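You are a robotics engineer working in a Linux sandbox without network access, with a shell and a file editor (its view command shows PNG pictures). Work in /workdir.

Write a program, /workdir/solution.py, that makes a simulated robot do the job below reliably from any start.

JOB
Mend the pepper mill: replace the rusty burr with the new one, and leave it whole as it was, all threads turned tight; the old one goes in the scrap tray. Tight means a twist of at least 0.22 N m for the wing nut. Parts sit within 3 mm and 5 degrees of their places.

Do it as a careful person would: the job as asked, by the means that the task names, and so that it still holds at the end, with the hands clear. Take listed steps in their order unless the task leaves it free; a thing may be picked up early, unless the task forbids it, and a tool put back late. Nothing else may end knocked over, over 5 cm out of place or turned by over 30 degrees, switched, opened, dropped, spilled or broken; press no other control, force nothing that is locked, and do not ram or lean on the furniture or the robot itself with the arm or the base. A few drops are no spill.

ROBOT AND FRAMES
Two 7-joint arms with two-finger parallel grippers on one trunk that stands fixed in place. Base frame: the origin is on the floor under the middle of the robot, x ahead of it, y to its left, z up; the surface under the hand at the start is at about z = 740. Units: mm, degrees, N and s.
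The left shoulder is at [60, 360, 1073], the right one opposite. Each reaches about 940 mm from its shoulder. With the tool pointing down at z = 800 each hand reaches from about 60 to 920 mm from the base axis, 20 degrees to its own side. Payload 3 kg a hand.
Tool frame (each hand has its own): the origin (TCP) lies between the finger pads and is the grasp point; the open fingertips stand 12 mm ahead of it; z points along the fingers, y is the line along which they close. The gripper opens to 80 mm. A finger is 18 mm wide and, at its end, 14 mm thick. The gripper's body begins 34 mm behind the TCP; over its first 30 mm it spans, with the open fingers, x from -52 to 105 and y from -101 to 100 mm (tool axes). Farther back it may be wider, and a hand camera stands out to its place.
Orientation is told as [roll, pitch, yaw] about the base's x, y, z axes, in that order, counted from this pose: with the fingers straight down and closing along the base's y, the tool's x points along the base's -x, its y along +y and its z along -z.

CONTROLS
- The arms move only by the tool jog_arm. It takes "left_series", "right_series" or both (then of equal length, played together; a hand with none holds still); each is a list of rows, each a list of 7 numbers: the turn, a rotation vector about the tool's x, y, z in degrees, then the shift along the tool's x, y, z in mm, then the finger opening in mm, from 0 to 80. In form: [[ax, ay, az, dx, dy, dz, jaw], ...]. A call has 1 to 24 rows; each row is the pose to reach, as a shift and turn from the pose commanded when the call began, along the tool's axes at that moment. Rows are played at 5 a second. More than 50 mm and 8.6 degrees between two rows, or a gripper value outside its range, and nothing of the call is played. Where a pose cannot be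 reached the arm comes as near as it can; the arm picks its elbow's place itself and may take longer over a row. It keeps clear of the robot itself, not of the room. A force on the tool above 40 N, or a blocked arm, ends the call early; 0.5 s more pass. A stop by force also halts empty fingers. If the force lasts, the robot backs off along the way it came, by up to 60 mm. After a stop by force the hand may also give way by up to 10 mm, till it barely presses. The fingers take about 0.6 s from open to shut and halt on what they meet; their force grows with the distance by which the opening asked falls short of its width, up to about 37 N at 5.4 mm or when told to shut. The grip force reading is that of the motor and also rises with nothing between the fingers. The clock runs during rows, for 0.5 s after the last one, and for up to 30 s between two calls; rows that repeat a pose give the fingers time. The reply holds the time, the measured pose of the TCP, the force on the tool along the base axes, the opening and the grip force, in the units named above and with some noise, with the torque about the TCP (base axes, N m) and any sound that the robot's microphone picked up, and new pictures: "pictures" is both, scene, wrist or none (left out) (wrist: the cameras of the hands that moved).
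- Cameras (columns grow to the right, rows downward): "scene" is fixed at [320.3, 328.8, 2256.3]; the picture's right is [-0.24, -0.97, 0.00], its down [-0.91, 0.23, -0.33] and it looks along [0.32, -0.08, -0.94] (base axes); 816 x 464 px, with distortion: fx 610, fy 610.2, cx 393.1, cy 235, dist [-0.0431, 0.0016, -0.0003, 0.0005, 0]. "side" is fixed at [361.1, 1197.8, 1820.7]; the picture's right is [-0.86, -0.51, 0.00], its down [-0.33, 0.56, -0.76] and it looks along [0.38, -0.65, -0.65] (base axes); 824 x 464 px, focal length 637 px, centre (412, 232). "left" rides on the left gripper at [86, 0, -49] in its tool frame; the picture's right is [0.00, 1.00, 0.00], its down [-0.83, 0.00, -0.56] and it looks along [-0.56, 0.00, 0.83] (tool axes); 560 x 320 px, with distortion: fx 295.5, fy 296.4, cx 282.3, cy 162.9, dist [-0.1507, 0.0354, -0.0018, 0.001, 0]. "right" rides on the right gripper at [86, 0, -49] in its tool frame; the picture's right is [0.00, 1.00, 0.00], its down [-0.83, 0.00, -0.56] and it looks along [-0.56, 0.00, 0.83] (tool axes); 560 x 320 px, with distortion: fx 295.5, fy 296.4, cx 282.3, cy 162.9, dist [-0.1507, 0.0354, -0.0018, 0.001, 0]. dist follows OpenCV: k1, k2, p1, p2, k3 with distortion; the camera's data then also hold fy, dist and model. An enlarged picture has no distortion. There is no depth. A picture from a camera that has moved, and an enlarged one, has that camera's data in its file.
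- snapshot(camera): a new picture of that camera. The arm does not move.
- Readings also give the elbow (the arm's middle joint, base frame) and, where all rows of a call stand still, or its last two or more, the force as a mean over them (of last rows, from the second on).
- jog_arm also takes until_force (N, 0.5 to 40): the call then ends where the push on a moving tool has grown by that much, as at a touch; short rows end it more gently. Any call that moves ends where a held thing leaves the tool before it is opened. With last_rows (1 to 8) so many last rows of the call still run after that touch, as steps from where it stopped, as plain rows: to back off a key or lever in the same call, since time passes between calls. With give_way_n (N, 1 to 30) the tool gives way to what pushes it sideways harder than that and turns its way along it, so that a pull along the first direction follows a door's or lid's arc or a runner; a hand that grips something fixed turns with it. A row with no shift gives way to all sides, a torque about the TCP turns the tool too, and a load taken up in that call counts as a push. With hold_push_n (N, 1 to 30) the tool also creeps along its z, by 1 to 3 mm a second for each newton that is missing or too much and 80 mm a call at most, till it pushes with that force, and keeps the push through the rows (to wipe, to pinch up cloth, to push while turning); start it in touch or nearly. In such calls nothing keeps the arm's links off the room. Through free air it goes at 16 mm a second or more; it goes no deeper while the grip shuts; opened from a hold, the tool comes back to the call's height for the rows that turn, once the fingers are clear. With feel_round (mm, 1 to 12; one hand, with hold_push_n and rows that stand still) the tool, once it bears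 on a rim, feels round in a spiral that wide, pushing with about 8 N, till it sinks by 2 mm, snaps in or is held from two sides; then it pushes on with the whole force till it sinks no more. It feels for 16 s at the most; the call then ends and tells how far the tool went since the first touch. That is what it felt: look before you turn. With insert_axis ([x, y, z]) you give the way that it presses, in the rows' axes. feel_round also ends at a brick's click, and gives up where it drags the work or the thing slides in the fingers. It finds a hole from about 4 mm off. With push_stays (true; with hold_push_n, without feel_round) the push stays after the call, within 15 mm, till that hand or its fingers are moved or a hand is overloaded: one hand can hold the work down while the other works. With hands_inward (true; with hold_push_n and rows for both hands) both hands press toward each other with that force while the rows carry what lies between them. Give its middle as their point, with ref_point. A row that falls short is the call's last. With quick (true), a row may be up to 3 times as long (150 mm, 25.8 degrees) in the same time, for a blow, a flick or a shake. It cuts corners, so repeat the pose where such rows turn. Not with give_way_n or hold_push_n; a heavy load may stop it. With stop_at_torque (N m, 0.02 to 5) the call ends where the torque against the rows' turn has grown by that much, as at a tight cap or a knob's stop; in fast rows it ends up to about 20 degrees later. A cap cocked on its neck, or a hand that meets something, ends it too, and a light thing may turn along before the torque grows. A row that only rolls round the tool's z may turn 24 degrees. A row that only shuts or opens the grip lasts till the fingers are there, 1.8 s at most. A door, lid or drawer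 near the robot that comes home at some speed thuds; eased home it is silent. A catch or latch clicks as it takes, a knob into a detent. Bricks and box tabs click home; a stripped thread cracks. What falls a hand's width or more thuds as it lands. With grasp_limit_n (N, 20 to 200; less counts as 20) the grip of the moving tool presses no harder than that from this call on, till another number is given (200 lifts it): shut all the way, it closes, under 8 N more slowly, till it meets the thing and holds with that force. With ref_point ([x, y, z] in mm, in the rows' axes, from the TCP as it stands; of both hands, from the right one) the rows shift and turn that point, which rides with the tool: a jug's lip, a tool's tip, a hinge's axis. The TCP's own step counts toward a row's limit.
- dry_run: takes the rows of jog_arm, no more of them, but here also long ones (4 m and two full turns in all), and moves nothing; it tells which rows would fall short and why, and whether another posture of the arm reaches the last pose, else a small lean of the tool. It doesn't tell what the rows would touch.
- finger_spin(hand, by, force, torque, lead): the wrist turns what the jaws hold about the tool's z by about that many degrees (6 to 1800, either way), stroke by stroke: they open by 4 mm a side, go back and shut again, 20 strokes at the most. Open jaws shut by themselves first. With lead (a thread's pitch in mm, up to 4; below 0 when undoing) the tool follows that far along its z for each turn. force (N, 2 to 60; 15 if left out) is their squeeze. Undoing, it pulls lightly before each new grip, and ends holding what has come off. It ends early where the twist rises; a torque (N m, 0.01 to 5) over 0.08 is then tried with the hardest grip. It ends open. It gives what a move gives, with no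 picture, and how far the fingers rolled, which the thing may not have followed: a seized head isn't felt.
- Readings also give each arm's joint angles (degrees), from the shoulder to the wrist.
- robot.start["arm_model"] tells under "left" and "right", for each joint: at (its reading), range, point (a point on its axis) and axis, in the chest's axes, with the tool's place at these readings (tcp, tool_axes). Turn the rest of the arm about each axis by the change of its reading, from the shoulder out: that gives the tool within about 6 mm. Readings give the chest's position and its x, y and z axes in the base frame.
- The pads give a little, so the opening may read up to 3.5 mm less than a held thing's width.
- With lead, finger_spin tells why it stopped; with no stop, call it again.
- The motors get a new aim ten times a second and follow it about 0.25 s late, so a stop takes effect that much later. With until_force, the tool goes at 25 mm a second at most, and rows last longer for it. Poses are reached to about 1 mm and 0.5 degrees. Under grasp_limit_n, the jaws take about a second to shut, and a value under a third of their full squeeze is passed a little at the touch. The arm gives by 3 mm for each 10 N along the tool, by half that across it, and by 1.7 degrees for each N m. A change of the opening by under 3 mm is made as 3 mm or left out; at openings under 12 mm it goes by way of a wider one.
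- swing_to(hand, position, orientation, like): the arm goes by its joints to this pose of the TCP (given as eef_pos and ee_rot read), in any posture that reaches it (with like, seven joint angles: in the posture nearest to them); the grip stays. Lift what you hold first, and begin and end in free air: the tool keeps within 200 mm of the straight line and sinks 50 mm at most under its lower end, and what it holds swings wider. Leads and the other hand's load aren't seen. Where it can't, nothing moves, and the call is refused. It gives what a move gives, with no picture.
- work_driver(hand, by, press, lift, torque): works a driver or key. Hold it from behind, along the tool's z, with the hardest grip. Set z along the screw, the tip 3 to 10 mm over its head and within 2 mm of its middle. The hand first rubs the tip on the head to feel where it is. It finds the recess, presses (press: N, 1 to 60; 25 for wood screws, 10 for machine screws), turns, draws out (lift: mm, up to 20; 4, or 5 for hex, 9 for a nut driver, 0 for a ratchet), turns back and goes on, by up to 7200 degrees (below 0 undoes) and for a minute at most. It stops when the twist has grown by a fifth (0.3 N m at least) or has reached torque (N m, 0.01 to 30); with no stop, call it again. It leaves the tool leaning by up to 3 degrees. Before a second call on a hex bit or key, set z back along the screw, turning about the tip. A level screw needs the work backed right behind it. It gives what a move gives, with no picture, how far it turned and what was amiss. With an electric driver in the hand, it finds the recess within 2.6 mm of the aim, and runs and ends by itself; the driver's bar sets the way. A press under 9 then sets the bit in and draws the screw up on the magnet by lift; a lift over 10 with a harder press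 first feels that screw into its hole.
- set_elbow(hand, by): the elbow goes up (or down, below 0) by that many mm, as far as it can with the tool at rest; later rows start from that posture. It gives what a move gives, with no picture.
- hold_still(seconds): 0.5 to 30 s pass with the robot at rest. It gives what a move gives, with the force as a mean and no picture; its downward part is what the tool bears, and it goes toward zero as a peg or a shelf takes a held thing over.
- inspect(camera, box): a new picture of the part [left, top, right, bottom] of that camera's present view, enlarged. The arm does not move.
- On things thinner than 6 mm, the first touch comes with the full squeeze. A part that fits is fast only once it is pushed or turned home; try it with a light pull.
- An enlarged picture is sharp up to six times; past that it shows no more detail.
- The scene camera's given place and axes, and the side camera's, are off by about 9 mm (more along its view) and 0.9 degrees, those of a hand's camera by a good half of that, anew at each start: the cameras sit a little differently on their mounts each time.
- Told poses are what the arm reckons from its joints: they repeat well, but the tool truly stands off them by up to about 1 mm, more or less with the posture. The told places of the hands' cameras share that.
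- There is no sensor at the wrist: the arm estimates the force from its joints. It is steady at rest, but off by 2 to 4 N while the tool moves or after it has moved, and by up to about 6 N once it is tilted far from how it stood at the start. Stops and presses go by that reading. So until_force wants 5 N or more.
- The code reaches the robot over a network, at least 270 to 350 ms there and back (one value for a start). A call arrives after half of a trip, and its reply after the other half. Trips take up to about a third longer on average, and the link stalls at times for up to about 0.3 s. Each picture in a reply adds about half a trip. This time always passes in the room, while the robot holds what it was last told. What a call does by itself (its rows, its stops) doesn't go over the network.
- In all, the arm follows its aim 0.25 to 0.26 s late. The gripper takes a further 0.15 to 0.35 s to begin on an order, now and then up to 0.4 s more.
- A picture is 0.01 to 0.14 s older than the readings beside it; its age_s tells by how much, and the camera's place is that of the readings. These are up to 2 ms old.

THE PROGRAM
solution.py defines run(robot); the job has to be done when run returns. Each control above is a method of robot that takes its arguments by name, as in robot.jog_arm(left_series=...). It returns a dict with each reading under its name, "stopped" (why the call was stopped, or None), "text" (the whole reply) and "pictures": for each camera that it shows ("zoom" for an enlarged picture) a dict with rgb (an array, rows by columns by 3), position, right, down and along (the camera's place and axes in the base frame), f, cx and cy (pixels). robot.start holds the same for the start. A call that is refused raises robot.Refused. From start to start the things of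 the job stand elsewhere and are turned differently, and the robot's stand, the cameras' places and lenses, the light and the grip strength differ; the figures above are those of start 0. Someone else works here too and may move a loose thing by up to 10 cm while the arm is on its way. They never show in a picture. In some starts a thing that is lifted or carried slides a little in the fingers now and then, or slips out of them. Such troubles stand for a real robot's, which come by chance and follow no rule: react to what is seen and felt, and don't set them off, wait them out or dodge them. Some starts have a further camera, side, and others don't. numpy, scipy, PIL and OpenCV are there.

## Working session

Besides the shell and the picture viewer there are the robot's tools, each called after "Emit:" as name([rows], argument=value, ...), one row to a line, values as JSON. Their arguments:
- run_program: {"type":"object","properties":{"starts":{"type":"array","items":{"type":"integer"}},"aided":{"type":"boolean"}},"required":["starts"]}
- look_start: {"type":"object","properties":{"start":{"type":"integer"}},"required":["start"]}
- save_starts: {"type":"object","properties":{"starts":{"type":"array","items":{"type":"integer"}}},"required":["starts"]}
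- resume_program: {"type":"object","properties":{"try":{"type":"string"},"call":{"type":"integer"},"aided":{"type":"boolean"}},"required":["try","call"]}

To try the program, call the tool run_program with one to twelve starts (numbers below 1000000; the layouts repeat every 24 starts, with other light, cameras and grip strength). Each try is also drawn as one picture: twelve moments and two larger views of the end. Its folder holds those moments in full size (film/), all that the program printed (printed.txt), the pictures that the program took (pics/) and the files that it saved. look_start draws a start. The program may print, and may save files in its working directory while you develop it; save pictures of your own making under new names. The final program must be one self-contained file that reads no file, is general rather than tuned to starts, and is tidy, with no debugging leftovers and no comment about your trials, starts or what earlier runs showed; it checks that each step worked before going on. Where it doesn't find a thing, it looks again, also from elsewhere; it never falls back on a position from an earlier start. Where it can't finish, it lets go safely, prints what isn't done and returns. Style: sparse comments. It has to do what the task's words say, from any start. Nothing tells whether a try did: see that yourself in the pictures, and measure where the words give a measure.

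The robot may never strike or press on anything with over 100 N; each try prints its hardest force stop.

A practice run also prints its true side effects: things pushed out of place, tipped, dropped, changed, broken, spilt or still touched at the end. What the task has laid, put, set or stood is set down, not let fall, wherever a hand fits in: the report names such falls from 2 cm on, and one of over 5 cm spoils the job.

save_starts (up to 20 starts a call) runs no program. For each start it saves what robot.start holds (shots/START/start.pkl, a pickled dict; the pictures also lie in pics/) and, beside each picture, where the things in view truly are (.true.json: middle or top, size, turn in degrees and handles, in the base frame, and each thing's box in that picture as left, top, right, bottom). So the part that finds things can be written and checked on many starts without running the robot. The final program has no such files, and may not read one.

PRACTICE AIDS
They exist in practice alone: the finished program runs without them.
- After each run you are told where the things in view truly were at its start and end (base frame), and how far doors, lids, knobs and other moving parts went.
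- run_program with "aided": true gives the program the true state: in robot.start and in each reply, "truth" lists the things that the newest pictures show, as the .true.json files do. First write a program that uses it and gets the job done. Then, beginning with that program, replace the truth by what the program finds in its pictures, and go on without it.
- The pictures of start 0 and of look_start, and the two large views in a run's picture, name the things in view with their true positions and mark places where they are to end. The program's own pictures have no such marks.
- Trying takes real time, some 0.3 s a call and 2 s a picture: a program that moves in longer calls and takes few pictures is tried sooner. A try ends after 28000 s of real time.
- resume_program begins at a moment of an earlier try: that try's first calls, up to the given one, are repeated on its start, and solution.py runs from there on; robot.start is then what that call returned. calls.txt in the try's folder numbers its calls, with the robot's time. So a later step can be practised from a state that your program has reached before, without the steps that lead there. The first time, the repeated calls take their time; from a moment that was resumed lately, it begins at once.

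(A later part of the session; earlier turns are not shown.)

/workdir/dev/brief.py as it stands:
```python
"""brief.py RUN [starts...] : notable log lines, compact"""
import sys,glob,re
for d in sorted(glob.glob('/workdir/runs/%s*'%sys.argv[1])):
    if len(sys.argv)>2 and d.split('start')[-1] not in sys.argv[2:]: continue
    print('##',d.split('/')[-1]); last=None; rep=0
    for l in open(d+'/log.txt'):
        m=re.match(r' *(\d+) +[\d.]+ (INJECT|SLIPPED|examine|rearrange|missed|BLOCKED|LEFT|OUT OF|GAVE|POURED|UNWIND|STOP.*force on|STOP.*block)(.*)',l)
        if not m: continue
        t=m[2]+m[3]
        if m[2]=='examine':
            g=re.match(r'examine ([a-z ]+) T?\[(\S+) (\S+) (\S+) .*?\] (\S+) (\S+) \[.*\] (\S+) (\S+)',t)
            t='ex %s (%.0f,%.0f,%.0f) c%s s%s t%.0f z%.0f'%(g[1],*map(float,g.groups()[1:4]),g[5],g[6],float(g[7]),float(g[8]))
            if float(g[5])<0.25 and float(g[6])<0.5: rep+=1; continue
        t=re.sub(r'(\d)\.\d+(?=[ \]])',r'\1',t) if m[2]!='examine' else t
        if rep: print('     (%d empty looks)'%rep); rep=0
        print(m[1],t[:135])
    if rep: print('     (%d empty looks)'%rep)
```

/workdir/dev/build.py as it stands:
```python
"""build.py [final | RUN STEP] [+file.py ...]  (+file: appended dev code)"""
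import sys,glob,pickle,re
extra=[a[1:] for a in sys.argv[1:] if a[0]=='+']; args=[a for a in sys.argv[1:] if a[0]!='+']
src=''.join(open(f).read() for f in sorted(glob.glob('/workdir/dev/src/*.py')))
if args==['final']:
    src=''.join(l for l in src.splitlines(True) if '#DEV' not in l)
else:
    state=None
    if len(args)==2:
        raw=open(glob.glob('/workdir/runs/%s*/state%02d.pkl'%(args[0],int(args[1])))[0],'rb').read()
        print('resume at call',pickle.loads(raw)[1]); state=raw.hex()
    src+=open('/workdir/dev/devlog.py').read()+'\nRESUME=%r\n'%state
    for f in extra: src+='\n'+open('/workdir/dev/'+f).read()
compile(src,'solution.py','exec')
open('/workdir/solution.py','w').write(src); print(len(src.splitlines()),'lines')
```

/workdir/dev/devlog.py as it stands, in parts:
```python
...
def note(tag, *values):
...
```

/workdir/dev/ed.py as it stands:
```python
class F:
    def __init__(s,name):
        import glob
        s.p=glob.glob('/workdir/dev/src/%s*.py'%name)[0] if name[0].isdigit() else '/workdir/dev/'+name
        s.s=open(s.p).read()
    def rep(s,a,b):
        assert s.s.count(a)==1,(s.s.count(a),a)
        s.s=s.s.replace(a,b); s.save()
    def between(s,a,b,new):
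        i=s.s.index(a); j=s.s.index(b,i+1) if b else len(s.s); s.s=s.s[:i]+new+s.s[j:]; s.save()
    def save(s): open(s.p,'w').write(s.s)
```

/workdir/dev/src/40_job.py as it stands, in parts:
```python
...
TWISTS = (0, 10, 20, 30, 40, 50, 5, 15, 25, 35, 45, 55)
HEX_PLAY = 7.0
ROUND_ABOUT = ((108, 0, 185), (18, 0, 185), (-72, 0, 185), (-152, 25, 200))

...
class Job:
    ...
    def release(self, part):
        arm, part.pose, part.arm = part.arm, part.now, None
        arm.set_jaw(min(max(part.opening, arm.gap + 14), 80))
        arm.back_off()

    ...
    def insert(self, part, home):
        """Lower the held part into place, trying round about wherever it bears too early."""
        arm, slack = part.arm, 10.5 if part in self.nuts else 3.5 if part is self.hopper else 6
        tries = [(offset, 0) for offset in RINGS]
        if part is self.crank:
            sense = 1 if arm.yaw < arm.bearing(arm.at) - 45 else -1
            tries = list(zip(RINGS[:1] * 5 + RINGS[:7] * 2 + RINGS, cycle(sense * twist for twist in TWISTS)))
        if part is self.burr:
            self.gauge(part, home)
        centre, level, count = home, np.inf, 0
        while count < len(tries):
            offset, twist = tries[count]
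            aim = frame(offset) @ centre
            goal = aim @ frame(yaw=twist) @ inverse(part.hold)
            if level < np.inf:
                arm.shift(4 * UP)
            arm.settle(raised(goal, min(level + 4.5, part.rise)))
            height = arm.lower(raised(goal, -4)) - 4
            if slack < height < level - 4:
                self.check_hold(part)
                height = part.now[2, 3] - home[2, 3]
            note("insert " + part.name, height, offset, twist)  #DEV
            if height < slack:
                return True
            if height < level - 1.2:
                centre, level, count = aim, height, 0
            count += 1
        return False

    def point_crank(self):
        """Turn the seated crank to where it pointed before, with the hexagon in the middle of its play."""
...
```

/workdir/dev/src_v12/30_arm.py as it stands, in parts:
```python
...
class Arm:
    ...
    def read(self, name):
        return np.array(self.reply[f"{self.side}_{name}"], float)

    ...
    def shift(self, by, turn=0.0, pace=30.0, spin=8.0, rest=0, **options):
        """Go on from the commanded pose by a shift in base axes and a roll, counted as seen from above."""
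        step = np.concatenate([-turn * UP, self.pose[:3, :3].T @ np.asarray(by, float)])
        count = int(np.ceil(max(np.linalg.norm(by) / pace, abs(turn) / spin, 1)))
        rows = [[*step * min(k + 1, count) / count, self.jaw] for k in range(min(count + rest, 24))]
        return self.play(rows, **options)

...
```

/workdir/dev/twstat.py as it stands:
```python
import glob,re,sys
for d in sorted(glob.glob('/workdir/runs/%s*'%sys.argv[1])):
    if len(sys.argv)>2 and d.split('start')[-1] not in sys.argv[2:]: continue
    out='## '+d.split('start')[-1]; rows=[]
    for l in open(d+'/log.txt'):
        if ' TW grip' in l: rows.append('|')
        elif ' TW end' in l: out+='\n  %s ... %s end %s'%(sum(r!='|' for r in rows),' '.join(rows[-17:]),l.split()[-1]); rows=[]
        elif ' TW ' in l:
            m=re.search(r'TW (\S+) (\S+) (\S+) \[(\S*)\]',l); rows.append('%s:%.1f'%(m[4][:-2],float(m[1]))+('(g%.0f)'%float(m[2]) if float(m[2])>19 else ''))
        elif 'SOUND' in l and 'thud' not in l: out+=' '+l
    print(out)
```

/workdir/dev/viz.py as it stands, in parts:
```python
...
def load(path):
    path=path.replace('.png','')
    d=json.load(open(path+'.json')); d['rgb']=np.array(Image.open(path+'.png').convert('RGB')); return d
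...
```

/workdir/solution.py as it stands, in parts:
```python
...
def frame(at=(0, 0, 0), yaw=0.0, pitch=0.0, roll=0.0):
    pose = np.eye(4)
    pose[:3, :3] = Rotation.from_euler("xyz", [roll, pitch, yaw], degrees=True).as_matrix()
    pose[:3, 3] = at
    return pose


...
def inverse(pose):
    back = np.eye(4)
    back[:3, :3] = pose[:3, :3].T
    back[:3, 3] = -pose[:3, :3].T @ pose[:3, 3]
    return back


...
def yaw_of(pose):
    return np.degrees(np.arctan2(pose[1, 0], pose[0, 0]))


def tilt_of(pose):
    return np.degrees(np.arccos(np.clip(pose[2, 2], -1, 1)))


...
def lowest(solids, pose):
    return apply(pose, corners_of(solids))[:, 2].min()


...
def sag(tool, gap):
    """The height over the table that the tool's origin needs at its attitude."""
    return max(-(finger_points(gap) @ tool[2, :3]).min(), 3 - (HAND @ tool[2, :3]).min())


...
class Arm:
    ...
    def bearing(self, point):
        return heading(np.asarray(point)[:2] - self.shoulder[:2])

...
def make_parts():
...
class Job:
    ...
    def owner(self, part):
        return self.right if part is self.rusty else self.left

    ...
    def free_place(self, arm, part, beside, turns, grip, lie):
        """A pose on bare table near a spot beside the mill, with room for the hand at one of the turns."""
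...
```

```bash
cd /workdir && cat > /tmp/e3.py <<'EOF'
import sys; sys.path.insert(0,'dev')
from ed import F
f=F('40')
f.rep('''        if part is self.crank:
            self.point_crank()
        self.release(part)
''','''        if part is self.crank:
            self.point_crank()
        if part is self.bridge:
            arm.shift(BRIDGE_PLAY * self.mill[:3, 0], rest=1)  # so that it rocks less under the first nut
            note("bridge shift", arm.at, arm.read("contact_force"))  #DEV
        self.release(part)
''')
f.rep("HEX_PLAY = 7.0\n","HEX_PLAY, BRIDGE_PLAY = 7.0, 1.5\n")
EOF
python /tmp/e3.py && echo "BRIDGE_PLAY = -1.5" > dev/neg.py && python dev/build.py +neg.py
```

```text
1874 lines
```

Emit:
run_program(starts=[4,10,50,57,2010,9], aided=true)

```text
start 4: the program ran to its end; ended at 2561 s after 905 calls; force stops 0; side effects: none; picture: runs/062_start4/film.png
truly, at the start (base frame, mm): burr middle [662.0, -29.0, 813.0], turned -118.0 degrees; green hopper middle [800.0, 120.0, 840.0], turned -90.0 degrees; red bridge middle [800.0, 120.0, 883.0], turned -90.0 degrees; crank middle [833.0, 101.0, 927.0], turned -30.0 degrees; wing nut middle [800.0, 180.0, 892.0], turned -90.0 degrees; wing nut middle [800.0, 60.0, 892.0], turned -90.0 degrees; rusty burr middle [800.0, 120.0, 861.0], turned -90.0 degrees; scrap tray top [820.0, -195.0, 744.0], turned -90.0 degrees; spindle block middle [662.0, -29.0, 750.0], turned -118.0 degrees; scrap tray middle [820.0, -195.0, 754.0], turned -90.0 degrees
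truly, at the end (base frame, mm): burr middle [800.0, 120.0, 861.0], turned -105.0 degrees; green hopper middle [800.0, 120.0, 840.0], turned -98.0 degrees; red bridge middle [800.0, 121.0, 883.0], turned -90.0 degrees; crank middle [701.0, 570.0, 757.0], turned 29.0 degrees; wing nut middle [640.0, 469.0, 750.0], turned 22.0 degrees; wing nut middle [800.0, 60.0, 894.0], turned -125.0 degrees; rusty burr middle [818.0, -195.0, 757.0], turned 91.0 degrees; scrap tray top [820.0, -195.0, 744.0], turned -90.0 degrees
Stopped: the wing nut does not get to its place. Not done: screw on the first wing nut; screw on the second wing nut; put on the crank.

start 10: the program ran to its end; ended at 2411 s after 863 calls; force stops 0; side effects: none; picture: runs/062_start10/film.png
truly, at the start (base frame, mm): burr middle [643.0, -37.0, 813.0], turned -74.0 degrees; green hopper middle [800.0, 120.0, 840.0], turned -90.0 degrees; red bridge middle [800.0, 120.0, 883.0], turned -90.0 degrees; crank middle [833.0, 101.0, 927.0], turned -30.0 degrees; wing nut middle [800.0, 180.0, 892.0], turned -90.0 degrees; wing nut middle [800.0, 60.0, 892.0], turned -90.0 degrees; rusty burr middle [800.0, 120.0, 861.0], turned -90.0 degrees; scrap tray top [820.0, -195.0, 744.0], turned -90.0 degrees
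truly, at the end (base frame, mm): burr middle [800.0, 120.0, 861.0], turned -65.0 degrees; green hopper middle [801.0, 120.0, 840.0], turned -97.0 degrees; red bridge middle [800.0, 121.0, 883.0], turned -90.0 degrees; crank middle [700.0, 569.0, 757.0], turned 28.0 degrees; wing nut middle [669.0, 418.0, 750.0], turned 28.0 degrees; wing nut middle [800.0, 60.0, 894.0], turned -124.0 degrees; rusty burr middle [821.0, -196.0, 757.0], turned 92.0 degrees; scrap tray top [820.0, -195.0, 744.0], turned -90.0 degrees
Stopped: the wing nut does not get to its place. Not done: screw on the first wing nut; screw on the second wing nut; put on the crank.

start 50: the program ran to its end; ended at 2456 s after 885 calls; force stops 0; side effects: none; picture: runs/062_start50/film.png
truly, at the start (base frame, mm): burr middle [637.0, -27.0, 813.0], turned -95.0 degrees; green hopper middle [800.0, 120.0, 840.0], turned -90.0 degrees; red bridge middle [800.0, 120.0, 883.0], turned -90.0 degrees; crank middle [833.0, 101.0, 927.0], turned -30.0 degrees; wing nut middle [800.0, 180.0, 892.0], turned -90.0 degrees; wing nut middle [800.0, 60.0, 892.0], turned -90.0 degrees; rusty burr middle [800.0, 120.0, 861.0], turned -90.0 degrees; scrap tray top [820.0, -195.0, 744.0], turned -90.0 degrees; scrap tray middle [820.0, -195.0, 754.0], turned -90.0 degrees; spindle block middle [637.0, -27.0, 750.0], turned -95.0 degrees
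truly, at the end (base frame, mm): burr middle [800.0, 119.0, 861.0], turned -80.0 degrees; green hopper middle [800.0, 119.0, 840.0], turned -95.0 degrees; red bridge middle [800.0, 120.0, 883.0], turned -90.0 degrees; crank middle [700.0, 570.0, 757.0], turned 28.0 degrees; wing nut middle [641.0, 470.0, 750.0], turned 18.0 degrees; wing nut middle [800.0, 60.0, 894.0], turned 56.0 degrees; rusty burr middle [820.0, -193.0, 757.0], turned 91.0 degrees; scrap tray top [820.0, -195.0, 744.0], turned -90.0 degrees
Stopped: the wing nut does not get to its place. Not done: screw on the first wing nut; screw on the second wing nut; put on the crank.

start 57: the program ran to its end; ended at 2462 s after 886 calls; force stops 0; side effects: none; picture: runs/062_start57/film.png
truly, at the start (base frame, mm): burr middle [664.0, 42.0, 813.0], turned -116.0 degrees; green hopper middle [800.0, 120.0, 840.0], turned -90.0 degrees; red bridge middle [800.0, 120.0, 883.0], turned -90.0 degrees; crank middle [833.0, 101.0, 927.0], turned -30.0 degrees; wing nut middle [800.0, 180.0, 892.0], turned -90.0 degrees; wing nut middle [800.0, 60.0, 892.0], turned -90.0 degrees; rusty burr middle [800.0, 120.0, 861.0], turned -90.0 degrees; scrap tray top [820.0, -195.0, 744.0], turned -90.0 degrees
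truly, at the end (base frame, mm): burr middle [800.0, 120.0, 861.0], turned -110.0 degrees; green hopper middle [800.0, 120.0, 840.0], turned -94.0 degrees; red bridge middle [800.0, 121.0, 883.0], turned -90.0 degrees; crank middle [700.0, 570.0, 757.0], turned 28.0 degrees; wing nut middle [638.0, 469.0, 750.0], turned 18.0 degrees; wing nut middle [800.0, 60.0, 894.0], turned 56.0 degrees; rusty burr middle [819.0, -195.0, 757.0], turned 91.0 degrees; scrap tray top [820.0, -195.0, 744.0], turned -90.0 degrees
Stopped: the wing nut does not get to its place. Not done: screw on the first wing nut; screw on the second wing nut; put on the crank.

start 2010: the program ran to its end; ended at 2025 s after 739 calls; force stops 1, the hardest at 40 N; side effects: none; picture: runs/062_start2010/film.png
truly, at the start (base frame, mm): burr middle [669.0, -46.0, 813.0], turned -98.0 degrees; green hopper middle [800.0, 120.0, 840.0], turned -90.0 degrees; red bridge middle [800.0, 120.0, 883.0], turned -90.0 degrees; crank middle [833.0, 101.0, 927.0], turned -30.0 degrees; wing nut middle [800.0, 180.0, 892.0], turned -90.0 degrees; wing nut middle [800.0, 60.0, 892.0], turned -90.0 degrees; rusty burr middle [800.0, 120.0, 861.0], turned -90.0 degrees; scrap tray top [820.0, -195.0, 744.0], turned -90.0 degrees; spindle block middle [669.0, -46.0, 750.0], turned -98.0 degrees
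truly, at the end (base frame, mm): burr middle [800.0, 120.0, 861.0], turned -86.0 degrees; green hopper middle [800.0, 119.0, 840.0], turned -90.0 degrees; red bridge middle [800.0, 121.0, 883.0], turned -90.0 degrees; crank middle [700.0, 571.0, 757.0], turned 28.0 degrees; wing nut middle [641.0, 471.0, 750.0], turned -1.0 degrees; wing nut middle [589.0, 521.0, 748.0], turned 59.0 degrees; rusty burr middle [819.0, -197.0, 757.0], turned 92.0 degrees; scrap tray top [820.0, -195.0, 744.0], turned -90.0 degrees
Stopped: the wing nut does not get to its place. Not done: screw on the first wing nut; screw on the second wing nut; put on the crank.

start 9: the program ran to its end; ended at 2457 s after 869 calls; force stops 0; side effects: none; picture: runs/062_start9/film.png
truly, at the start (base frame, mm): burr middle [664.0, 42.0, 813.0], turned -116.0 degrees; green hopper middle [800.0, 120.0, 840.0], turned -90.0 degrees; red bridge middle [800.0, 120.0, 883.0], turned -90.0 degrees; crank middle [833.0, 101.0, 927.0], turned -30.0 degrees; wing nut middle [800.0, 180.0, 892.0], turned -90.0 degrees; wing nut middle [800.0, 60.0, 892.0], turned -90.0 degrees; rusty burr middle [800.0, 120.0, 861.0], turned -90.0 degrees; scrap tray top [820.0, -195.0, 744.0], turned -90.0 degrees; spindle block middle [664.0, 42.0, 750.0], turned -116.0 degrees
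truly, at the end (base frame, mm): burr middle [800.0, 120.0, 861.0], turned -110.0 degrees; green hopper middle [800.0, 119.0, 840.0], turned -96.0 degrees; red bridge middle [799.0, 121.0, 883.0], turned -90.0 degrees; crank middle [699.0, 570.0, 757.0], turned 28.0 degrees; wing nut middle [640.0, 470.0, 750.0], turned -1.0 degrees; wing nut middle [800.0, 60.0, 894.0], turned -120.0 degrees; rusty burr middle [819.0, -185.0, 757.0], turned 91.0 degrees; scrap tray top [820.0, -195.0, 744.0], turned -90.0 degrees
Stopped: the wing nut does not get to its place. Not done: screw on the first wing nut; screw on the second wing nut; put on the crank.
```

```bash
cd /workdir; sed -n '/put on the bridge/,$p' runs/062_start4/log.txt | grep -v truth | head -75 | cut -c1-170; python dev/twstat.py 062 | cut -c1-250 | head -30
```

```text
 269  683.5 ===== 10 put on the bridge
 269  683.5 grip bridge [630.2 250.3 740.4 | 0.0 0.0 -90.7] 28.51
 271  689.5 sighted bridge [630.7 250.8 740.4 | 0.0 0.0 -91.2] 0.98 [630.2 250.3 740.4 | 0.0 0.0 -90.7]
 277  700.4 clasp bridge 23.80 T[630.9 250.3 765.4 | 0.1 0.3 -91.2] T[630.7 250.8 765.4 | 0.0 0.0 -91.2]
 278  702.1 mount bridge [800.0 120.3 872.4 | 0.0 0.0 -90.3] 2.00
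 278  702.1 way bridge [630. 250. 836.] [676. 216. 896.] [766. 146. 970.] [777. 138. 970.] [789. 129. 970.] [800. 120. 970.]
 281  709.5 hold bridge T[0.2 0.3 24.2 | -1.0 -0.4 0.1] 0.97 [-0.0 -0.4 -24.2 | 1.1 -0.8 179.9] [-0.5 0.3 -25.0 | 0.0 -0.4 179.9]
 286  719.5 insert bridge 0.87 [0. 0. 0.] 0
 287  720.8 bridge shift [800.2 120.6 897.6] [ 1.9 -1.4 -3.5]
 294  732.2 seated bridge [799.9 121.1 872.0 | -0.5 0.2 -90.2] 0.86 [-0.8 -0.2 -0.4 | -0.5 0.2 0.1]
 294  732.2 ===== 11 screw on the first wing nut
 294  732.2 grip wing nut [640.4 390.4 740.4 | 0.0 0.0 12.9] 27.40
 296  737.6 sighted wing nut [640.4 390.4 740.4 | 0.0 0.0 12.9] 0.00 [640.4 390.4 740.4 | 0.0 0.0 12.9]
 305  762.4 examine wing nut [630.7 442.1 740.2 | -0.5 -0.0 169.9] 0.77 0.92 [630.6 441.9 745.2] 0.53 740.09
 305  762.4 grip wing nut [630.7 442.1 740.4 | 0.0 0.0 -10.1] -5.10
 305  762.4 rearrange wing nut [630.7 442.1 740.4 | 0.0 0.0 -10.1] left T[630.7 442.1 754.9 | 0.0 0.0 79.9] 36.50 T[0.0 0.0 0.0 | 0.0 0.0 0.0]
 307  772.4 place for wing nut [640.0 390.3 740.4 | 0.0 0.0 -172.0]
 309  778.4 sighted wing nut [630.7 441.7 740.4 | 0.0 0.0 -10.2] 1.00 [630.7 442.1 740.4 | 0.0 0.0 -10.1]
 315  790.0 clasp wing nut 35.70 T[630.2 441.2 754.9 | -0.0 0.2 79.6] T[630.7 441.7 754.9 | 0.0 0.0 79.8]
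 316  791.6 way wing nut [630. 441. 825.] [631. 438. 825.] [632. 434. 825.] [632. 431. 825.] [633. 428. 825.] [634. 424. 825.] [634. 421. 825.] [635. 417. 825.] [636. 414
 321  808.7 hold wing nut T[-0.2 0.5 14.3 | 0.1 0.5 89.7] 0.77 [-0.2 -0.5 -14.3 | -0.1 0.5 90.3] [-0.4 -0.3 -14.1 | -0.1 0.1 90.0]
 324  815.0 set down wing nut 0.33
 336  845.8 examine wing nut [639.6 390.7 740.1 | 0.4 0.0 7.9] 0.76 0.95 [638.5 390.3 745.2] 0.42 740.03
 336  845.8 grip wing nut [639.6 390.7 740.4 | 0.0 0.0 7.9] 27.32
 339  858.0 sighted wing nut [639.4 390.5 740.4 | 0.0 0.0 8.4] 0.89 [639.6 390.7 740.4 | 0.0 0.0 7.9]
 345  869.7 clasp wing nut 16.20 T[639.2 390.9 754.5 | 0.1 0.1 8.3] T[639.4 390.5 754.4 | 0.0 0.0 8.4]
 346  871.5 mount wing nut [799.8 60.3 882.4 | 0.0 0.0 78.0] 0
 346  871.5 way wing nut [639. 391. 824.] [725. 214. 929.] [757. 148. 959.] [768. 126. 959.] [778. 104. 959.] [789.  82. 959.] [799.  61. 944.]
 349  879.8 hold wing nut T[-0.1 0.2 13.2 | -0.6 1.3 0.0] 0.85 [-0.1 -0.3 -13.2 | 0.8 1.1 180.0] [-0.0 0.0 -14.0 | 0.2 -0.1 180.0]
 354  887.9 insert wing nut 8.32 [0. 0. 0.] 0
 359  896.2 do 0 [799.8  59.6 905.2] [   0.4    0.2 -102.2] 15.70 [-0.1  0.3 -0.1] None
 361  903.6 do 1 [799.9  59.6 903.3] [   0.4    0.  -102.1] 15.90 [ 0.1  0.2 -0.1] None
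 363  911.1 do 2 [800.   60.  902.8] [   0.2    0.2 -102.1] 15.90 [-0.1 -0.1  0. ] None
 365  918.5 do 3 [800.2  59.7 901.9] [   0.3    0.4 -101.9] 15.90 [-0.1  0.1  0.1] None
 367  926.1 do 4 [800.3  59.7 901.4] [   0.1    0.1 -102. ] 15.90 [-0.1  0.2  0. ] None
 369  933.6 do 5 [800.1  60.3 901.5] [   0.1    0.1 -102.1] 14.80 [ 0.   0.1 -0. ] None
 371  940.9 do 6 [799.9  59.8 900.3] [   0.3    0.2 -102.2] 15.10 [-0.1  0.1  0.1] None
 373  948.3 do 7 [800.1  59.6 899.8] [   0.3    0.1 -102.2] 14.80 [-0.1  0.1  0.1] None
 375  955.8 do 8 [800.1  60.1 898.9] [   0.3    0.2 -101.9] 15.10 [-0.2  0.1 -0.1] None
 377  963.2 do 9 [800.   59.6 898.4] [   0.4    0.1 -102.4] 15.10 [-0.1  0.3  0. ] None
 380  974.5 TW grip -0.08
 381  976.3 SLIPPED wing nut [798.1 60.4 909.3 | 0.3 1.2 113.0]
 390  993.9 examine wing nut [800.3 60.2 883.5 | 1.2 -0.6 -79.6] 0.60 0.75 [799.8  60.3 890.1] 1.35 883.26
 390  993.9 grip wing nut [800.3 60.2 883.5 | 1.2 -0.6 -79.6] 7.77
 392 1002.8 sighted wing nut [800.5 60.0 883.5 | 0.3 -0.6 -79.6] 0.66 [800.3 60.2 883.5 | 1.2 -0.6 -79.6]
 397 1013.0 clasp wing nut 15.90 T[800.0 60.1 899.0 | 0.3 -0.7 -79.5] T[800.4 60.2 899.5 | 0.3 -0.6 -79.6]
 398 1016.2 undo 0 0.25 [800.   59.8 899.8] 15.70
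 400 1023.9 undo 1 0.27 [800.1  60.4 900.1] 15.90
 402 1031.8 undo 2 -0.02 [800.1  59.8 900.1] 15.90
 404 1039.5 undo 3 -0.02 [800.1  60.2 899.7] 16.20
 406 1047.5 undo 4 0.48 [800.2  60.1 899.7] 16.50
 408 1055.4 undo 5 0.28 [800.   60.3 900.7] 16.20
 410 1063.3 undo 6 0.57 [800.   60.6 900.9] 16.20
 412 1071.1 undo 7 0.98 [800.1  60.3 902.5] 15.10
 414 1079.0 undo 8 0.17 [800.   60.  902.3] 15.40
 416 1086.6 undo 9 0.58 [800.1  59.9 903.1] 15.40
 418 1094.4 undo 10 3.88 [800.3  60.7 907.3] 15.40
 419 1095.8 mount wing nut [799.8 60.3 882.4 | 0.0 0.0 78.0] 0
 421 1098.0 hold wing nut T[0.4 0.1 12.1 | -0.3 0.1 0.2] 0.83 [0.5 -0.1 -12.1 | 0.3 0.3 179.8] [0.4 0.1 -13.5 | 0.0 0.2 179.9]
 426 1105.9 insert wing nut 8.62 [0. 0. 0.] 0
 432 1115.8 do 0 [800.2  59.6 904.8] [   0.1   -0.2 -102.1] 14.80 [0.1 0.1 0.1] None
 434 1123.2 do 1 [799.7  58.9 903.1] [   0.1   -0.1 -102.2] 15.10 [ 0.1 -0.   0.1] None
 436 1130.6 do 2 [800.   59.5 902.4] [   0.1   -0.2 -102. ] 15.10 [-0.   0.3  0.1] None
 438 1138.4 do 3 [799.8  59.3 901.7] [   0.2   -0.1 -102.2] 15.10 [-0.1  0.1  0.1] None
 440 1145.8 do 4 [799.9  59.3 900.8] [   0.1   -0.1 -102.4] 15.10 [-0.1  0.3  0. ] None
 442 1153.4 do 5 [799.8  59.5 901. ] [   0.3   -0.1 -102.1] 15.10 [ 0.   0.3 -0.1] None
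 444 1160.9 do 6 [800.   59.7 899.7] [   0.1   -0.2 -102. ] 15.10 [-0.1  0.2  0.1] None
 446 1168.4 do 7 [800.   59.  899.7] [   0.2   -0.1 -102.3] 14.80 [-0.2  0.3  0.1] None
 448 1175.8 do 8 [800.   59.1 898.7] [   0.    -0.1 -102.2] 15.10 [-0.3  0.1  0.1] None
 450 1183.4 do 9 [799.9  59.1 898. ] [   0.3   -0.2 -102.1] 15.10 [0.  0.1 0.1] None
 453 1192.5 TW grip 0.03
 454 1194.7 SLIPPED wing nut [798.5 60.5 909.6 | 0.1 0.1 112.7]
 462 1211.0 examine wing nut [800.1 60.2 883.4 | 0.1 -0.7 56.0] 0.55 0.73 [799.8  60.3 890.1] 0.75 883.31
 462 1211.0 grip wing nut [800.1 60.2 883.4 | 0.1 -0.7 56.0] 5.04
 465 1224.6 sighted wing nut [799.9 60.5 883.4 | 0.1 -0.7 55.7] 0.71 [800.1 60.2 883.4 | 0.1 -0.7 56.0]
## 10
## 2010
## 4
## 50
## 57
## 9
```

```bash
cd /workdir && cat > /tmp/e4.py <<'EOF'
import sys; sys.path.insert(0,'dev')
from ed import F
f=F('40')
f.rep('''        arm, rubbing = self.left, False
''','''        arm, rubbing, lag = self.left, False, 0.0
''')
f.rep('''            lag = 2 * max(arm.gap - 17, 0)  # the wings fall behind as they wedge the fingers apart
''','')
f.rep('''                if 21 < arm.gap < gap + 0.7:
                    break
''','''                if 21 < arm.gap < gap + 0.7:
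                    break
            lag = 2 * max(arm.gap - 17, 0)  # the wings fall behind as they wedge the fingers apart
''')
EOF
python /tmp/e4.py && python dev/build.py +neg.py; grep -n "passed its limit" -B4 -A4 runs/062_start2010/trace.txt | cut -c1-220; python dev/brief.py 062 | sed -n '/start2010/,/start4/p' | cut -c1-150 | head -50
```

```text
1874 lines
728-728 1997.8 jog_arm l [740.8, 83.6, 1040.2] [8.3, -87.4, 69.4] F[-1.1, 0.1, 0.6] T[-0.11, -0.6, -0.15] gap 14.1  J[42, 77, -11, 24, -71, 114, 103]
729-729 2002.5 jog_arm l [568.0, 386.1, 1076.8] [-0.4, 15.2, 3.1] F[-1.2, -0.6, 0.4] T[0.2, -0.14, 0.02] gap 2.7  J[25, 2, -28, 112, 1, 80, -1]
730-730 2003.6 jog_arm l [568.2, 386.0, 1076.6] [-0.3, 15.1, 3.1] F[-1.5, -0.4, 0.8] T[0.19, -0.19, 0.02] gap 2.7  J[25, 2, -28, 113, 1, 80, -1]
731-731 2010.2 jog_arm l [599.0, 371.4, 909.4] [-1.3, -87.6, 111.0] F[0.0, 1.2, 0.4] T[-0.04, -0.45, 0.23] gap 2.7  J[69, 74, -63, 98, -13, 87, 118]
732:732 2011.8 jog_arm l [599.0, 369.3, 846.5] [4.3, -87.8, 105.1] F[-0.4, 2.7, 2.7] T[-0.21, -0.37, 0.13] gap 2.7 stopped in row 4 (left hand): the force on the tool passed its limit at 40 N (the readings are from after
733-733 2013.2 jog_arm l [598.6, 369.3, 846.2] [0.3, -87.5, 109.3] F[-0.2, 1.0, 0.1] T[-0.07, -0.4, 0.05] gap 2.7 stopped in row 3 (left hand): the force on the tool changed by as much as was asked; the commanded pose no
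734-734 2014.8 jog_arm l [599.0, 369.2, 846.5] [7.6, -87.7, 101.9] F[-1.1, 0.3, -0.1] T[-0.07, -0.44, -0.06] gap 43.5  J[68, 84, -63, 94, -4, 86, 117]
735-735 2016.7 jog_arm l [610.3, 337.2, 847.5] [7.2, -87.7, 102.4] F[0.2, 2.6, -0.5] T[0.0, -0.39, 0.16] gap 43.5  J[67, 85, -62, 87, -4, 91, 117]
736-736 2017.7 jog_arm l [610.4, 336.3, 872.4] [6.8, -87.6, 102.8] F[0.4, 1.9, -1.3] T[0.13, -0.44, 0.14] gap 43.5  J[69, 83, -64, 89, -5, 91, 116]
## 062_start2010
179 SLIPPED hopper [779 305 760 | -0 0 -75]
189 ex hopper (789,303,740) c0.89 s0.99 t0 z739
216 UNWIND T[679 -359 1082 | 0 0 -0] [-115  -41   97.    98   42   79  -26]
220 UNWIND T[679 359 1082 | 0 0 0] [-59  28  70  99 -28  72  18]
287 ex bridge (630,169,740) c0.85 s0.97 t1 z739
358 SLIPPED wing nut [799 59 907 | 0 0 112]
365 ex wing nut (799,60,882) c0.56 s0.73 t1 z882
430 SLIPPED wing nut [797 61 906 | 0 -0 113]
435 UNWIND T[772 70 1081 | -0 0 113] [ 46  74 -98  39.   86 106 119. ]
442 ex wing nut (799,60,882) c0.56 s0.73 t2 z882
509 SLIPPED wing nut [798 59 907 | 0 0 112]
516 ex wing nut (799,60,882) c0.55 s0.70 t3 z882
583 SLIPPED wing nut [798 60 908 | 0 0 113]
588 UNWIND T[771 72 1083 | -0 0 113] [ 46  74 -98  39  86 106 119. ]
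595 ex wing nut (799,60,882) c0.55 s0.70 t1 z882
661 SLIPPED wing nut [798 59 908 | 0 -0 112]
668 ex wing nut (799,60,882) c0.55 s0.72 t1 z882
707 UNWIND T[680 360 1081 | -0 -0 0] [ 48  19 -54 100  17  68 -11]
710 BLOCKED wing nut <run_path>.Blocked: the left hand cannot get to [799.  60. 918.]
716 UNWIND T[680 359 1083 | 0 -0 -0] [ 20  12 -21 101   5  66  -3]
719 BLOCKED wing nut <run_path>.Blocked: the left hand cannot get to [799.  60. 918.]
725 UNWIND T[679 359 1082 | -0 0 0] [ 16  12 -18 101   4  67  -2]
728 BLOCKED wing nut <run_path>.Blocked: the left hand cannot get to [799.  60. 918.]
728 GAVE UP Traceback (most recent call last):
732 STOP stopped in row 4 (left hand): the force on the tool passed its limit at 40 N (the readings are from after the stop); the commanded
## 062_start4
```

```bash
cd /workdir && sed -n '/^ 668/,$p' runs/062_start2010/log.txt | cut -c1-190 | head -60; sed -n 696,712p runs/062_start2010/trace.txt | cut -c1-200
```

```text
 668 1815.6 examine wing nut [798.7 59.9 882.2 | -1.2 0.9 56.7] 0.55 0.72 [799.4  60.2 889.2] 1.47 881.93
 668 1815.6 grip wing nut [798.7 59.9 882.2 | -1.2 0.9 56.7] 4.23
 671 1829.1 sighted wing nut [798.7 59.6 882.1 | -1.2 0.9 56.5] 0.77 [798.7 59.9 882.2 | -1.2 0.9 56.7]
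 677 1840.0 clasp wing nut 15.80 T[798.8 59.7 898.3 | -1.3 1.1 56.7] T[798.6 59.9 898.1 | -1.2 0.9 56.5]
 678 1843.1 undo 0 0.13 [798.8  59.6 898.5] 15.60
 680 1851.0 undo 1 0.77 [798.8  59.8 898.9] 15.60
 682 1858.7 undo 2 1.38 [798.9  59.4 899.1] 15.60
 684 1866.6 undo 3 0.77 [798.7  59.8 898.9] 14.80
 686 1874.2 undo 4 0.58 [798.8  59.6 898.2] 15.00
 688 1881.9 undo 5 0.67 [798.6  59.1 898.9] 15.00
 690 1889.6 undo 6 0.17 [798.6  59.5 899.3] 15.20
 692 1897.3 undo 7 0.88 [798.8  59.2 900.7] 15.00
 694 1905.2 undo 8 0.88 [798.7  59.8 901.2] 15.00
 696 1912.8 undo 9 0.08 [798.7  59.9 901.5] 15.00
 698 1920.6 undo 10 5.08 [798.4  60.4 906.2] 15.00
 699 1922.0 mount wing nut [799.4 60.2 881.4 | 0.0 0.0 77.9] 0
 701 1924.1       truth wing nut (801.0, 61.0, 916.0) 55.00 2 (905.0, 927.0)
 701 1924.1 hold wing nut T[13.7 -0.2 0.6 | 0.7 87.4 0.3] 0.66 [13.7 0.2 -0.6 | 1.5 87.3 -178.1] [-0.0 -0.1 -13.4 | 0.1 -0.1 180.0]
 701 1924.1 mount wing nut [799.4 60.2 881.4 | 0.0 0.0 77.9] 0
 701 1924.1 way wing nut [798.  61. 948.] [793.  63. 950.] [787.  65. 951.] [782.  67. 952.] [777.  70. 952.] [772.  72. 953.] [767.  73. 953.] [733.  87. 949.] [728.  89. 940.]
 707 1942.2 UNWIND T[680.6 360.3 1081.9 | -0.3 -0.1 0.0] [ 48.3  19.6 -54.8 100.6  17.5  68.7 -11.4]
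 710 1951.5 BLOCKED wing nut <run_path>.Blocked: the left hand cannot get to [799.  60. 918.]
 711 1953.3 mount wing nut [799.4 60.2 881.4 | 0.0 0.0 77.9] 0
 711 1953.3 way wing nut [ 737.   86. 1065.] [728.  89. 940.]
 716 1966.0 UNWIND T[680.0 359.2 1083.1 | 0.0 -0.2 -0.1] [ 20.1  12.7 -21.9 101.3   5.1  66.8  -3.4]
 719 1974.7 BLOCKED wing nut <run_path>.Blocked: the left hand cannot get to [799.  60. 918.]
 720 1976.5 mount wing nut [799.4 60.2 881.4 | 0.0 0.0 77.9] 0
 720 1976.5 way wing nut [ 736.   86. 1065.] [728.  89. 940.]
 725 1989.4 UNWIND T[679.0 359.3 1082.8 | -0.5 0.2 0.2] [ 16.9  12.6 -18.6 101.1   4.8  67.2  -2.9]
 728 1997.8 BLOCKED wing nut <run_path>.Blocked: the left hand cannot get to [799.  60. 918.]
 728 1997.8 GAVE UP Traceback (most recent call last):
  File "solution.py", line 1778, in run
    job.mend()
    ~~~~~~~~^^
  File "solution.py", line 1748, in mend
    action(*parts)
    ~~~~~~^^^^^^^^
  File "solution.py", line 1588, in put_on
    self.handle(part, self.mount)
    ~~~~~~~~~~~^^^^^^^^^^^^^^^^^^
  File "solution.py", line 1419, in handle
    raise Trouble(f"the {part.name} does not get to its place")
<run_path>.Trouble: the wing nut does not get to its place

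 730 2003.6       truth wing nut (562.0, 385.0, 1060.0) 7.00 14 (1045.0, 1075.0)
 730 2003.6 place for wing nut [599.1 370.2 739.4 | 0.0 0.0 109.8]
 730 2003.6 way wing nut [ 568.  386. 1077.] [599. 370. 910.]
 732 2011.8 STOP stopped in row 4 (left hand): the force on the tool passed its limit at 40 N (the readings are from after the stop); the commanded pose is now the measured one
 739 2024.4       truth wing nut (641.0, 471.0, 750.0) -1.00 0 (740.0, 761.0)
 739 2024.4       truth wing nut (589.0, 521.0, 748.0) 59.00 96 (733.0, 762.0)
696 1912.8 jog_arm l [798.7, 59.9, 901.5] [-0.7, 1.6, 77.9] F[7.5, -3.3, -6.2] T[0.11, -0.1, -0.05] gap 15.0  J[48, 86, -89, 44, 88, 91, 82]
697 1917.1 jog_arm l [797.9, 60.2, 900.5] [0.8, -1.4, -102.1] F[-0.3, 0.3, 1.7] T[0.04, -0.04, 0.04] gap 44.1  J[48, 85, -86, 45, 85, 90, -98]
698 1920.6 jog_arm l [798.4, 60.4, 906.2] [-0.7, 1.6, 77.8] F[0.5, -0.5, -2.5] T[0.1, -0.14, -0.11] gap 15.0  J[48, 86, -89, 44, 88, 92, 82]
699 1922.0 jog_arm l [798.0, 59.8, 926.2] [-0.8, 1.6, 77.8] F[0.2, 0.1, -2.3] T[0.12, -0.18, -0.15] gap 15.0  J[48, 84, -89, 43, 87, 93, 82]
700 1923.1 jog_arm l [799.5, 60.3, 918.2] [0.1, -0.1, 77.8] F[0.6, -0.5, -0.7] T[0.08, -0.04, -0.06] gap 15.0  J[45, 85, -89, 38, 86, 93, 84]
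701 1924.1 jog_arm l [799.6, 60.3, 918.0] [0.1, -0.1, 77.8] F[0.8, -0.1, -0.1] T[0.08, -0.01, -0.06] gap 15.0  J[45, 85, -89, 38, 86, 93, 84]
702 1930.5 jog_arm l [733.3, 87.6, 949.1] [8.3, -81.4, 69.9] F[0.9, -0.1, -1.2] T[-0.02, -0.65, 0.14] gap 14.6  J[61, 99, -94, 39, 18, 100, 95]
703 1931.5 jog_arm l [728.3, 88.5, 940.2] [1.6, -87.6, 76.5] F[-0.7, 0.3, 0.6] T[-0.2, -0.47, -0.03] gap 14.6  J[62, 100, -91, 39, 11, 100, 98]
704 1934.5 jog_arm l [742.9, 84.3, 1032.8] [12.2, -87.3, 65.6] F[-0.7, 1.8, 0.8] T[-0.22, -0.5, -0.28] gap 14.6  J[54, 90, -83, 26, -2, 106, 94]
705 1936.7 jog_arm l [743.0, 84.0, 1034.0] [11.7, -87.2, 66.0] F[-0.9, 0.3, 0.5] T[-0.18, -0.57, -0.17] gap 14.6  J[54, 91, -85, 27, 0, 105, 93]
706 1938.1 jog_arm l [737.5, 85.3, 1083.3] [11.8, -87.2, 65.9] F[-1.6, 1.7, -2.7] T[-0.03, -0.64, -0.19] gap 14.6  J[62, 85, -83, 40, -5, 99, 91]
707 1942.2 jog_arm l [680.6, 360.3, 1081.9] [-0.3, -0.1, 0.0] F[-1.0, -0.6, -2.2] T[0.24, -0.2, -0.12] gap 14.1  J[48, 20, -55, 101, 18, 69, -11]
708 1944.8 swing_to l [679.8, 359.9, 1082.8] [-0.1, 0.0, 0.1] F[1.0, -0.7, -2.2] T[0.12, 0.06, -0.09] gap 14.1  J[0, 12, 0, 101, 0, 67, 0]
709 1949.6 jog_arm l [740.6, 84.9, 1039.1] [6.2, -87.6, 71.8] F[-0.1, -0.2, -0.5] T[0.01, -0.57, -0.05] gap 14.1  J[43, 75, -12, 28, -70, 114, 104]
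710 1951.5 jog_arm l [740.7, 83.6, 1039.4] [6.9, -87.2, 70.9] F[-1.0, 2.0, -1.0] T[-0.11, -0.61, -0.05] gap 14.1  J[43, 76, -12, 27, -70, 114, 104]
711 1953.3 jog_arm l [740.7, 84.6, 1064.8] [6.9, -87.2, 71.0] F[0.8, 1.0, -2.5] T[0.1, -0.55, 0.11] gap 14.1  J[43, 78, -18, 21, -66, 114, 100]
712 1955.4 jog_arm l [727.4, 88.9, 940.2] [12.4, -87.3, 65.4] F[0.5, 1.5, 0.5] T[-0.15, -0.48, 0.04] gap 14.1  J[45, 77, -15, 38, -62, 110, 115]
```

```bash
cd /workdir && cat > dev/holdstat.py <<'EOF'
import sys,glob,pickle,numpy as np
from scipy.spatial.transform import Rotation as R
n=0
for run in sys.argv[1:]:
  for d in sorted(glob.glob('runs/%s_*'%run)):
    try: f=open(d+'/notes.pkl','rb')
    except: continue
    notes=[]
    while True:
        try: notes.append(pickle.load(f))
        except EOFError: break
    for i,(c,tag,v) in enumerate(notes):
        if tag.startswith('hold '):
            n+=1
            e=np.linalg.inv(v[3])@v[2]; t=np.degrees(np.arccos(np.clip(e[2,2],-1,1)))
            if t>8 or v[1]<0.36:
                tr=[w for m,g,w in notes[max(0,i-4):i] if 'truth' in g and m==c and tag[5:].split()[-1] in w[0]]
                print(d[5:],c,tag,'share %.2f swing %.0f'%(v[1],t),'now tilt %.0f'%np.degrees(np.arccos(np.clip(v[2][2,2],-1,1))),[(w[2],w[3]) for w in tr])
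print(n)
EOF
python dev/holdstat.py 051 052 053 054 055 056 057 060 061 062
```

```text
051_start54 242 hold hopper share 0.50 swing 15 now tilt 16 [(-100.0, 15)]
051_start54 270 hold hopper share 0.62 swing 12 now tilt 12 [(-85.0, 12)]
051_start62 221 hold new burr share 0.35 swing 0 now tilt 0 [(-95.0, 1)]
052_start22 489 hold wing nut share 0.00 swing 0 now tilt 0 [(87.0, 1)]
052_start22 627 hold wing nut share 0.00 swing 0 now tilt 0 [(-117.0, 0)]
054_start22 397 hold wing nut share 0.00 swing 0 now tilt 0 [(87.0, 5)]
055_start12 278 hold new burr share 0.00 swing 0 now tilt 97 [(-112.0, 97)]
055_start4 278 hold new burr share 0.00 swing 0 now tilt 97 [(174.0, 100)]
056_start10 315 hold hopper share 0.51 swing 11 now tilt 11 [(-88.0, 9)]
056_start11 268 hold rusty burr share 0.33 swing 14 now tilt 89 [(159.0, 93)]
056_start13 338 hold new burr share 0.29 swing 0 now tilt 0 [(-111.0, 1)]
056_start13 344 hold new burr share 0.11 swing 0 now tilt 0 [(-111.0, 0)]
056_start13 523 hold new burr share 0.22 swing 0 now tilt 0 [(-129.0, 1)]
056_start13 531 hold new burr share 0.25 swing 0 now tilt 0 [(-112.0, 1)]
056_start13 537 hold new burr share 0.20 swing 0 now tilt 0 [(-112.0, 0)]
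056_start13 719 hold new burr share 0.16 swing 0 now tilt 0 [(-129.0, 1)]
056_start13 727 hold new burr share 0.33 swing 0 now tilt 0 [(-112.0, 0)]
056_start13 731 hold new burr share 0.13 swing 0 now tilt 0 [(-112.0, 0)]
056_start13 909 hold new burr share 0.18 swing 0 now tilt 0 [(-128.0, 1)]
056_start13 916 hold new burr share 0.10 swing 0 now tilt 0 [(-111.0, 1)]
056_start13 922 hold new burr share 0.11 swing 0 now tilt 0 [(-111.0, 0)]
056_start13 1097 hold new burr share 0.19 swing 0 now tilt 0 [(-128.0, 2)]
056_start13 1104 hold new burr share 0.05 swing 0 now tilt 0 [(-112.0, 2)]
056_start15 313 hold new burr share 0.13 swing 0 now tilt 0 [(-85.0, 0)]
056_start15 317 hold new burr share 0.18 swing 0 now tilt 0 [(-85.0, 0)]
056_start15 499 hold new burr share 0.05 swing 0 now tilt 0 [(-109.0, 1)]
056_start15 506 hold new burr share 0.14 swing 0 now tilt 0 [(-89.0, 0)]
056_start15 512 hold new burr share 0.11 swing 0 now tilt 0 [(-89.0, 0)]
056_start15 690 hold new burr share 0.12 swing 0 now tilt 0 [(-108.0, 1)]
056_start15 697 hold new burr share 0.16 swing 0 now tilt 0 [(-89.0, 1)]
056_start15 702 hold new burr share 0.18 swing 0 now tilt 0 [(-89.0, 0)]
056_start15 873 hold new burr share 0.04 swing 0 now tilt 0 [(-108.0, 2)]
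056_start15 880 hold new burr share 0.14 swing 0 now tilt 0 [(-89.0, 2)]
056_start15 886 hold new burr share 0.21 swing 0 now tilt 1 [(-89.0, 2)]
056_start15 893 hold new burr share 0.15 swing 0 now tilt 0 [(-89.0, 1)]
056_start16 403 hold new burr share 0.00 swing 0 now tilt 97 [(91.0, 95)]
056_start17 337 hold hopper share 0.94 swing 32 now tilt 92 [(-18.0, 92)]
056_start9 317 hold new burr share 0.00 swing 0 now tilt 93 [(-21.0, 93)]
057_start15 217 hold new burr share 0.00 swing 0 now tilt 0 [(-85.0, 1)]
057_start2 226 hold new burr share 0.11 swing 0 now tilt 0 [(-80.0, 0)]
057_start22 503 hold wing nut share 0.00 swing 0 now tilt 0 [(64.0, 1)]
057_start5 221 hold new burr share 0.07 swing 0 now tilt 0 [(-108.0, 0)]
057_start7 238 hold new burr share 0.13 swing 0 now tilt 0 [(-50.0, 1)]
060_start2010 155 hold wing nut share 0.00 swing 0 now tilt 0 [(105.0, 21)]
060_start22 477 hold wing nut share 0.00 swing 0 now tilt 0 [(86.0, 2)]
060_start22 582 hold wing nut share 0.00 swing 0 now tilt 0 [(-117.0, 1)]
060_start57 376 hold wing nut share 0.26 swing 0 now tilt 0 [(64.0, 1)]
061_start66 449 hold wing nut share 0.00 swing 0 now tilt 15 [(106.0, 95), (-145.0, 0)]
061_start66 455 hold wing nut share 0.00 swing 0 now tilt 96 [(131.0, 178)]
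062_start10 228 hold new burr share 0.00 swing 0 now tilt 0 [(-65.0, 0)]
062_start2010 701 hold wing nut share 0.66 swing 87 now tilt 87 [(55.0, 2)]
1223
```

```bash
cd /workdir && cat > /tmp/e5.py <<'EOF'
import sys; sys.path.insert(0,'dev')
from ed import F
f=F('40')
f.rep('''                      for pitch in range(-90, 91, 6) for slide in (0, 6)]
''','''                      for pitch in range(-90, 91, 6) for slide in (0, 6)]
            swings += [before @ frame(yaw=yaw) for yaw in range(-30, 31, 6) if part in self.nuts]
''')
f.rep('''                home, room = frame(home[:3, 3], arm.bearing(home[:3, 3]) + 100), 0
''','''                home = frame(home[:3, 3], arm.bearing(home[:3, 3]) + 100 + yaw_of(part.now) - arm.yaw)
                room = 0 if tilt_of(part.now) < 20 else -np.inf
''')
f.rep('''        turns = [part.turn + more for more in (0, 30, -30, 90)]
        return self.free_place(self.owner(part), part, part.beside, turns, grip, frame(pitch=part.stance))
''','''        lie = frame(pitch=part.stance)
        if sag(lie @ grip, part.width) > (lie @ grip)[2, 3] - lowest(part.solids, lie) + 5:
            lie = lie @ part.grips[0] @ inverse(grip)  # it has swung too far in the fingers to be righted
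        turns = [part.turn + more for more in (0, 30, -30, 90)]
        return self.free_place(self.owner(part), part, part.beside, turns, grip, lie)
''')
EOF
python /tmp/e5.py && python dev/build.py +neg.py && python - <<'EOF'
import solution as S, numpy as np
for p in S.make_parts():
    lie=S.frame(pitch=p.stance)
    for g in p.grips:
        print(p.name, round(S.sag(lie@g,p.width),1), round((lie@g)[2,3]-S.lowest(p.solids,lie),1))
EOF
```

```text
1879 lines
crank 12.0 14.2
crank 12.0 14.2
wing nut 12.0 14.0
wing nut 12.0 14.0
bridge 12.0 25.0
hopper 43.7 56.6
rusty burr 15.0 16.5
new burr 38.5 9.1
new burr 16.3 9.9
new burr 14.8 16.6
```

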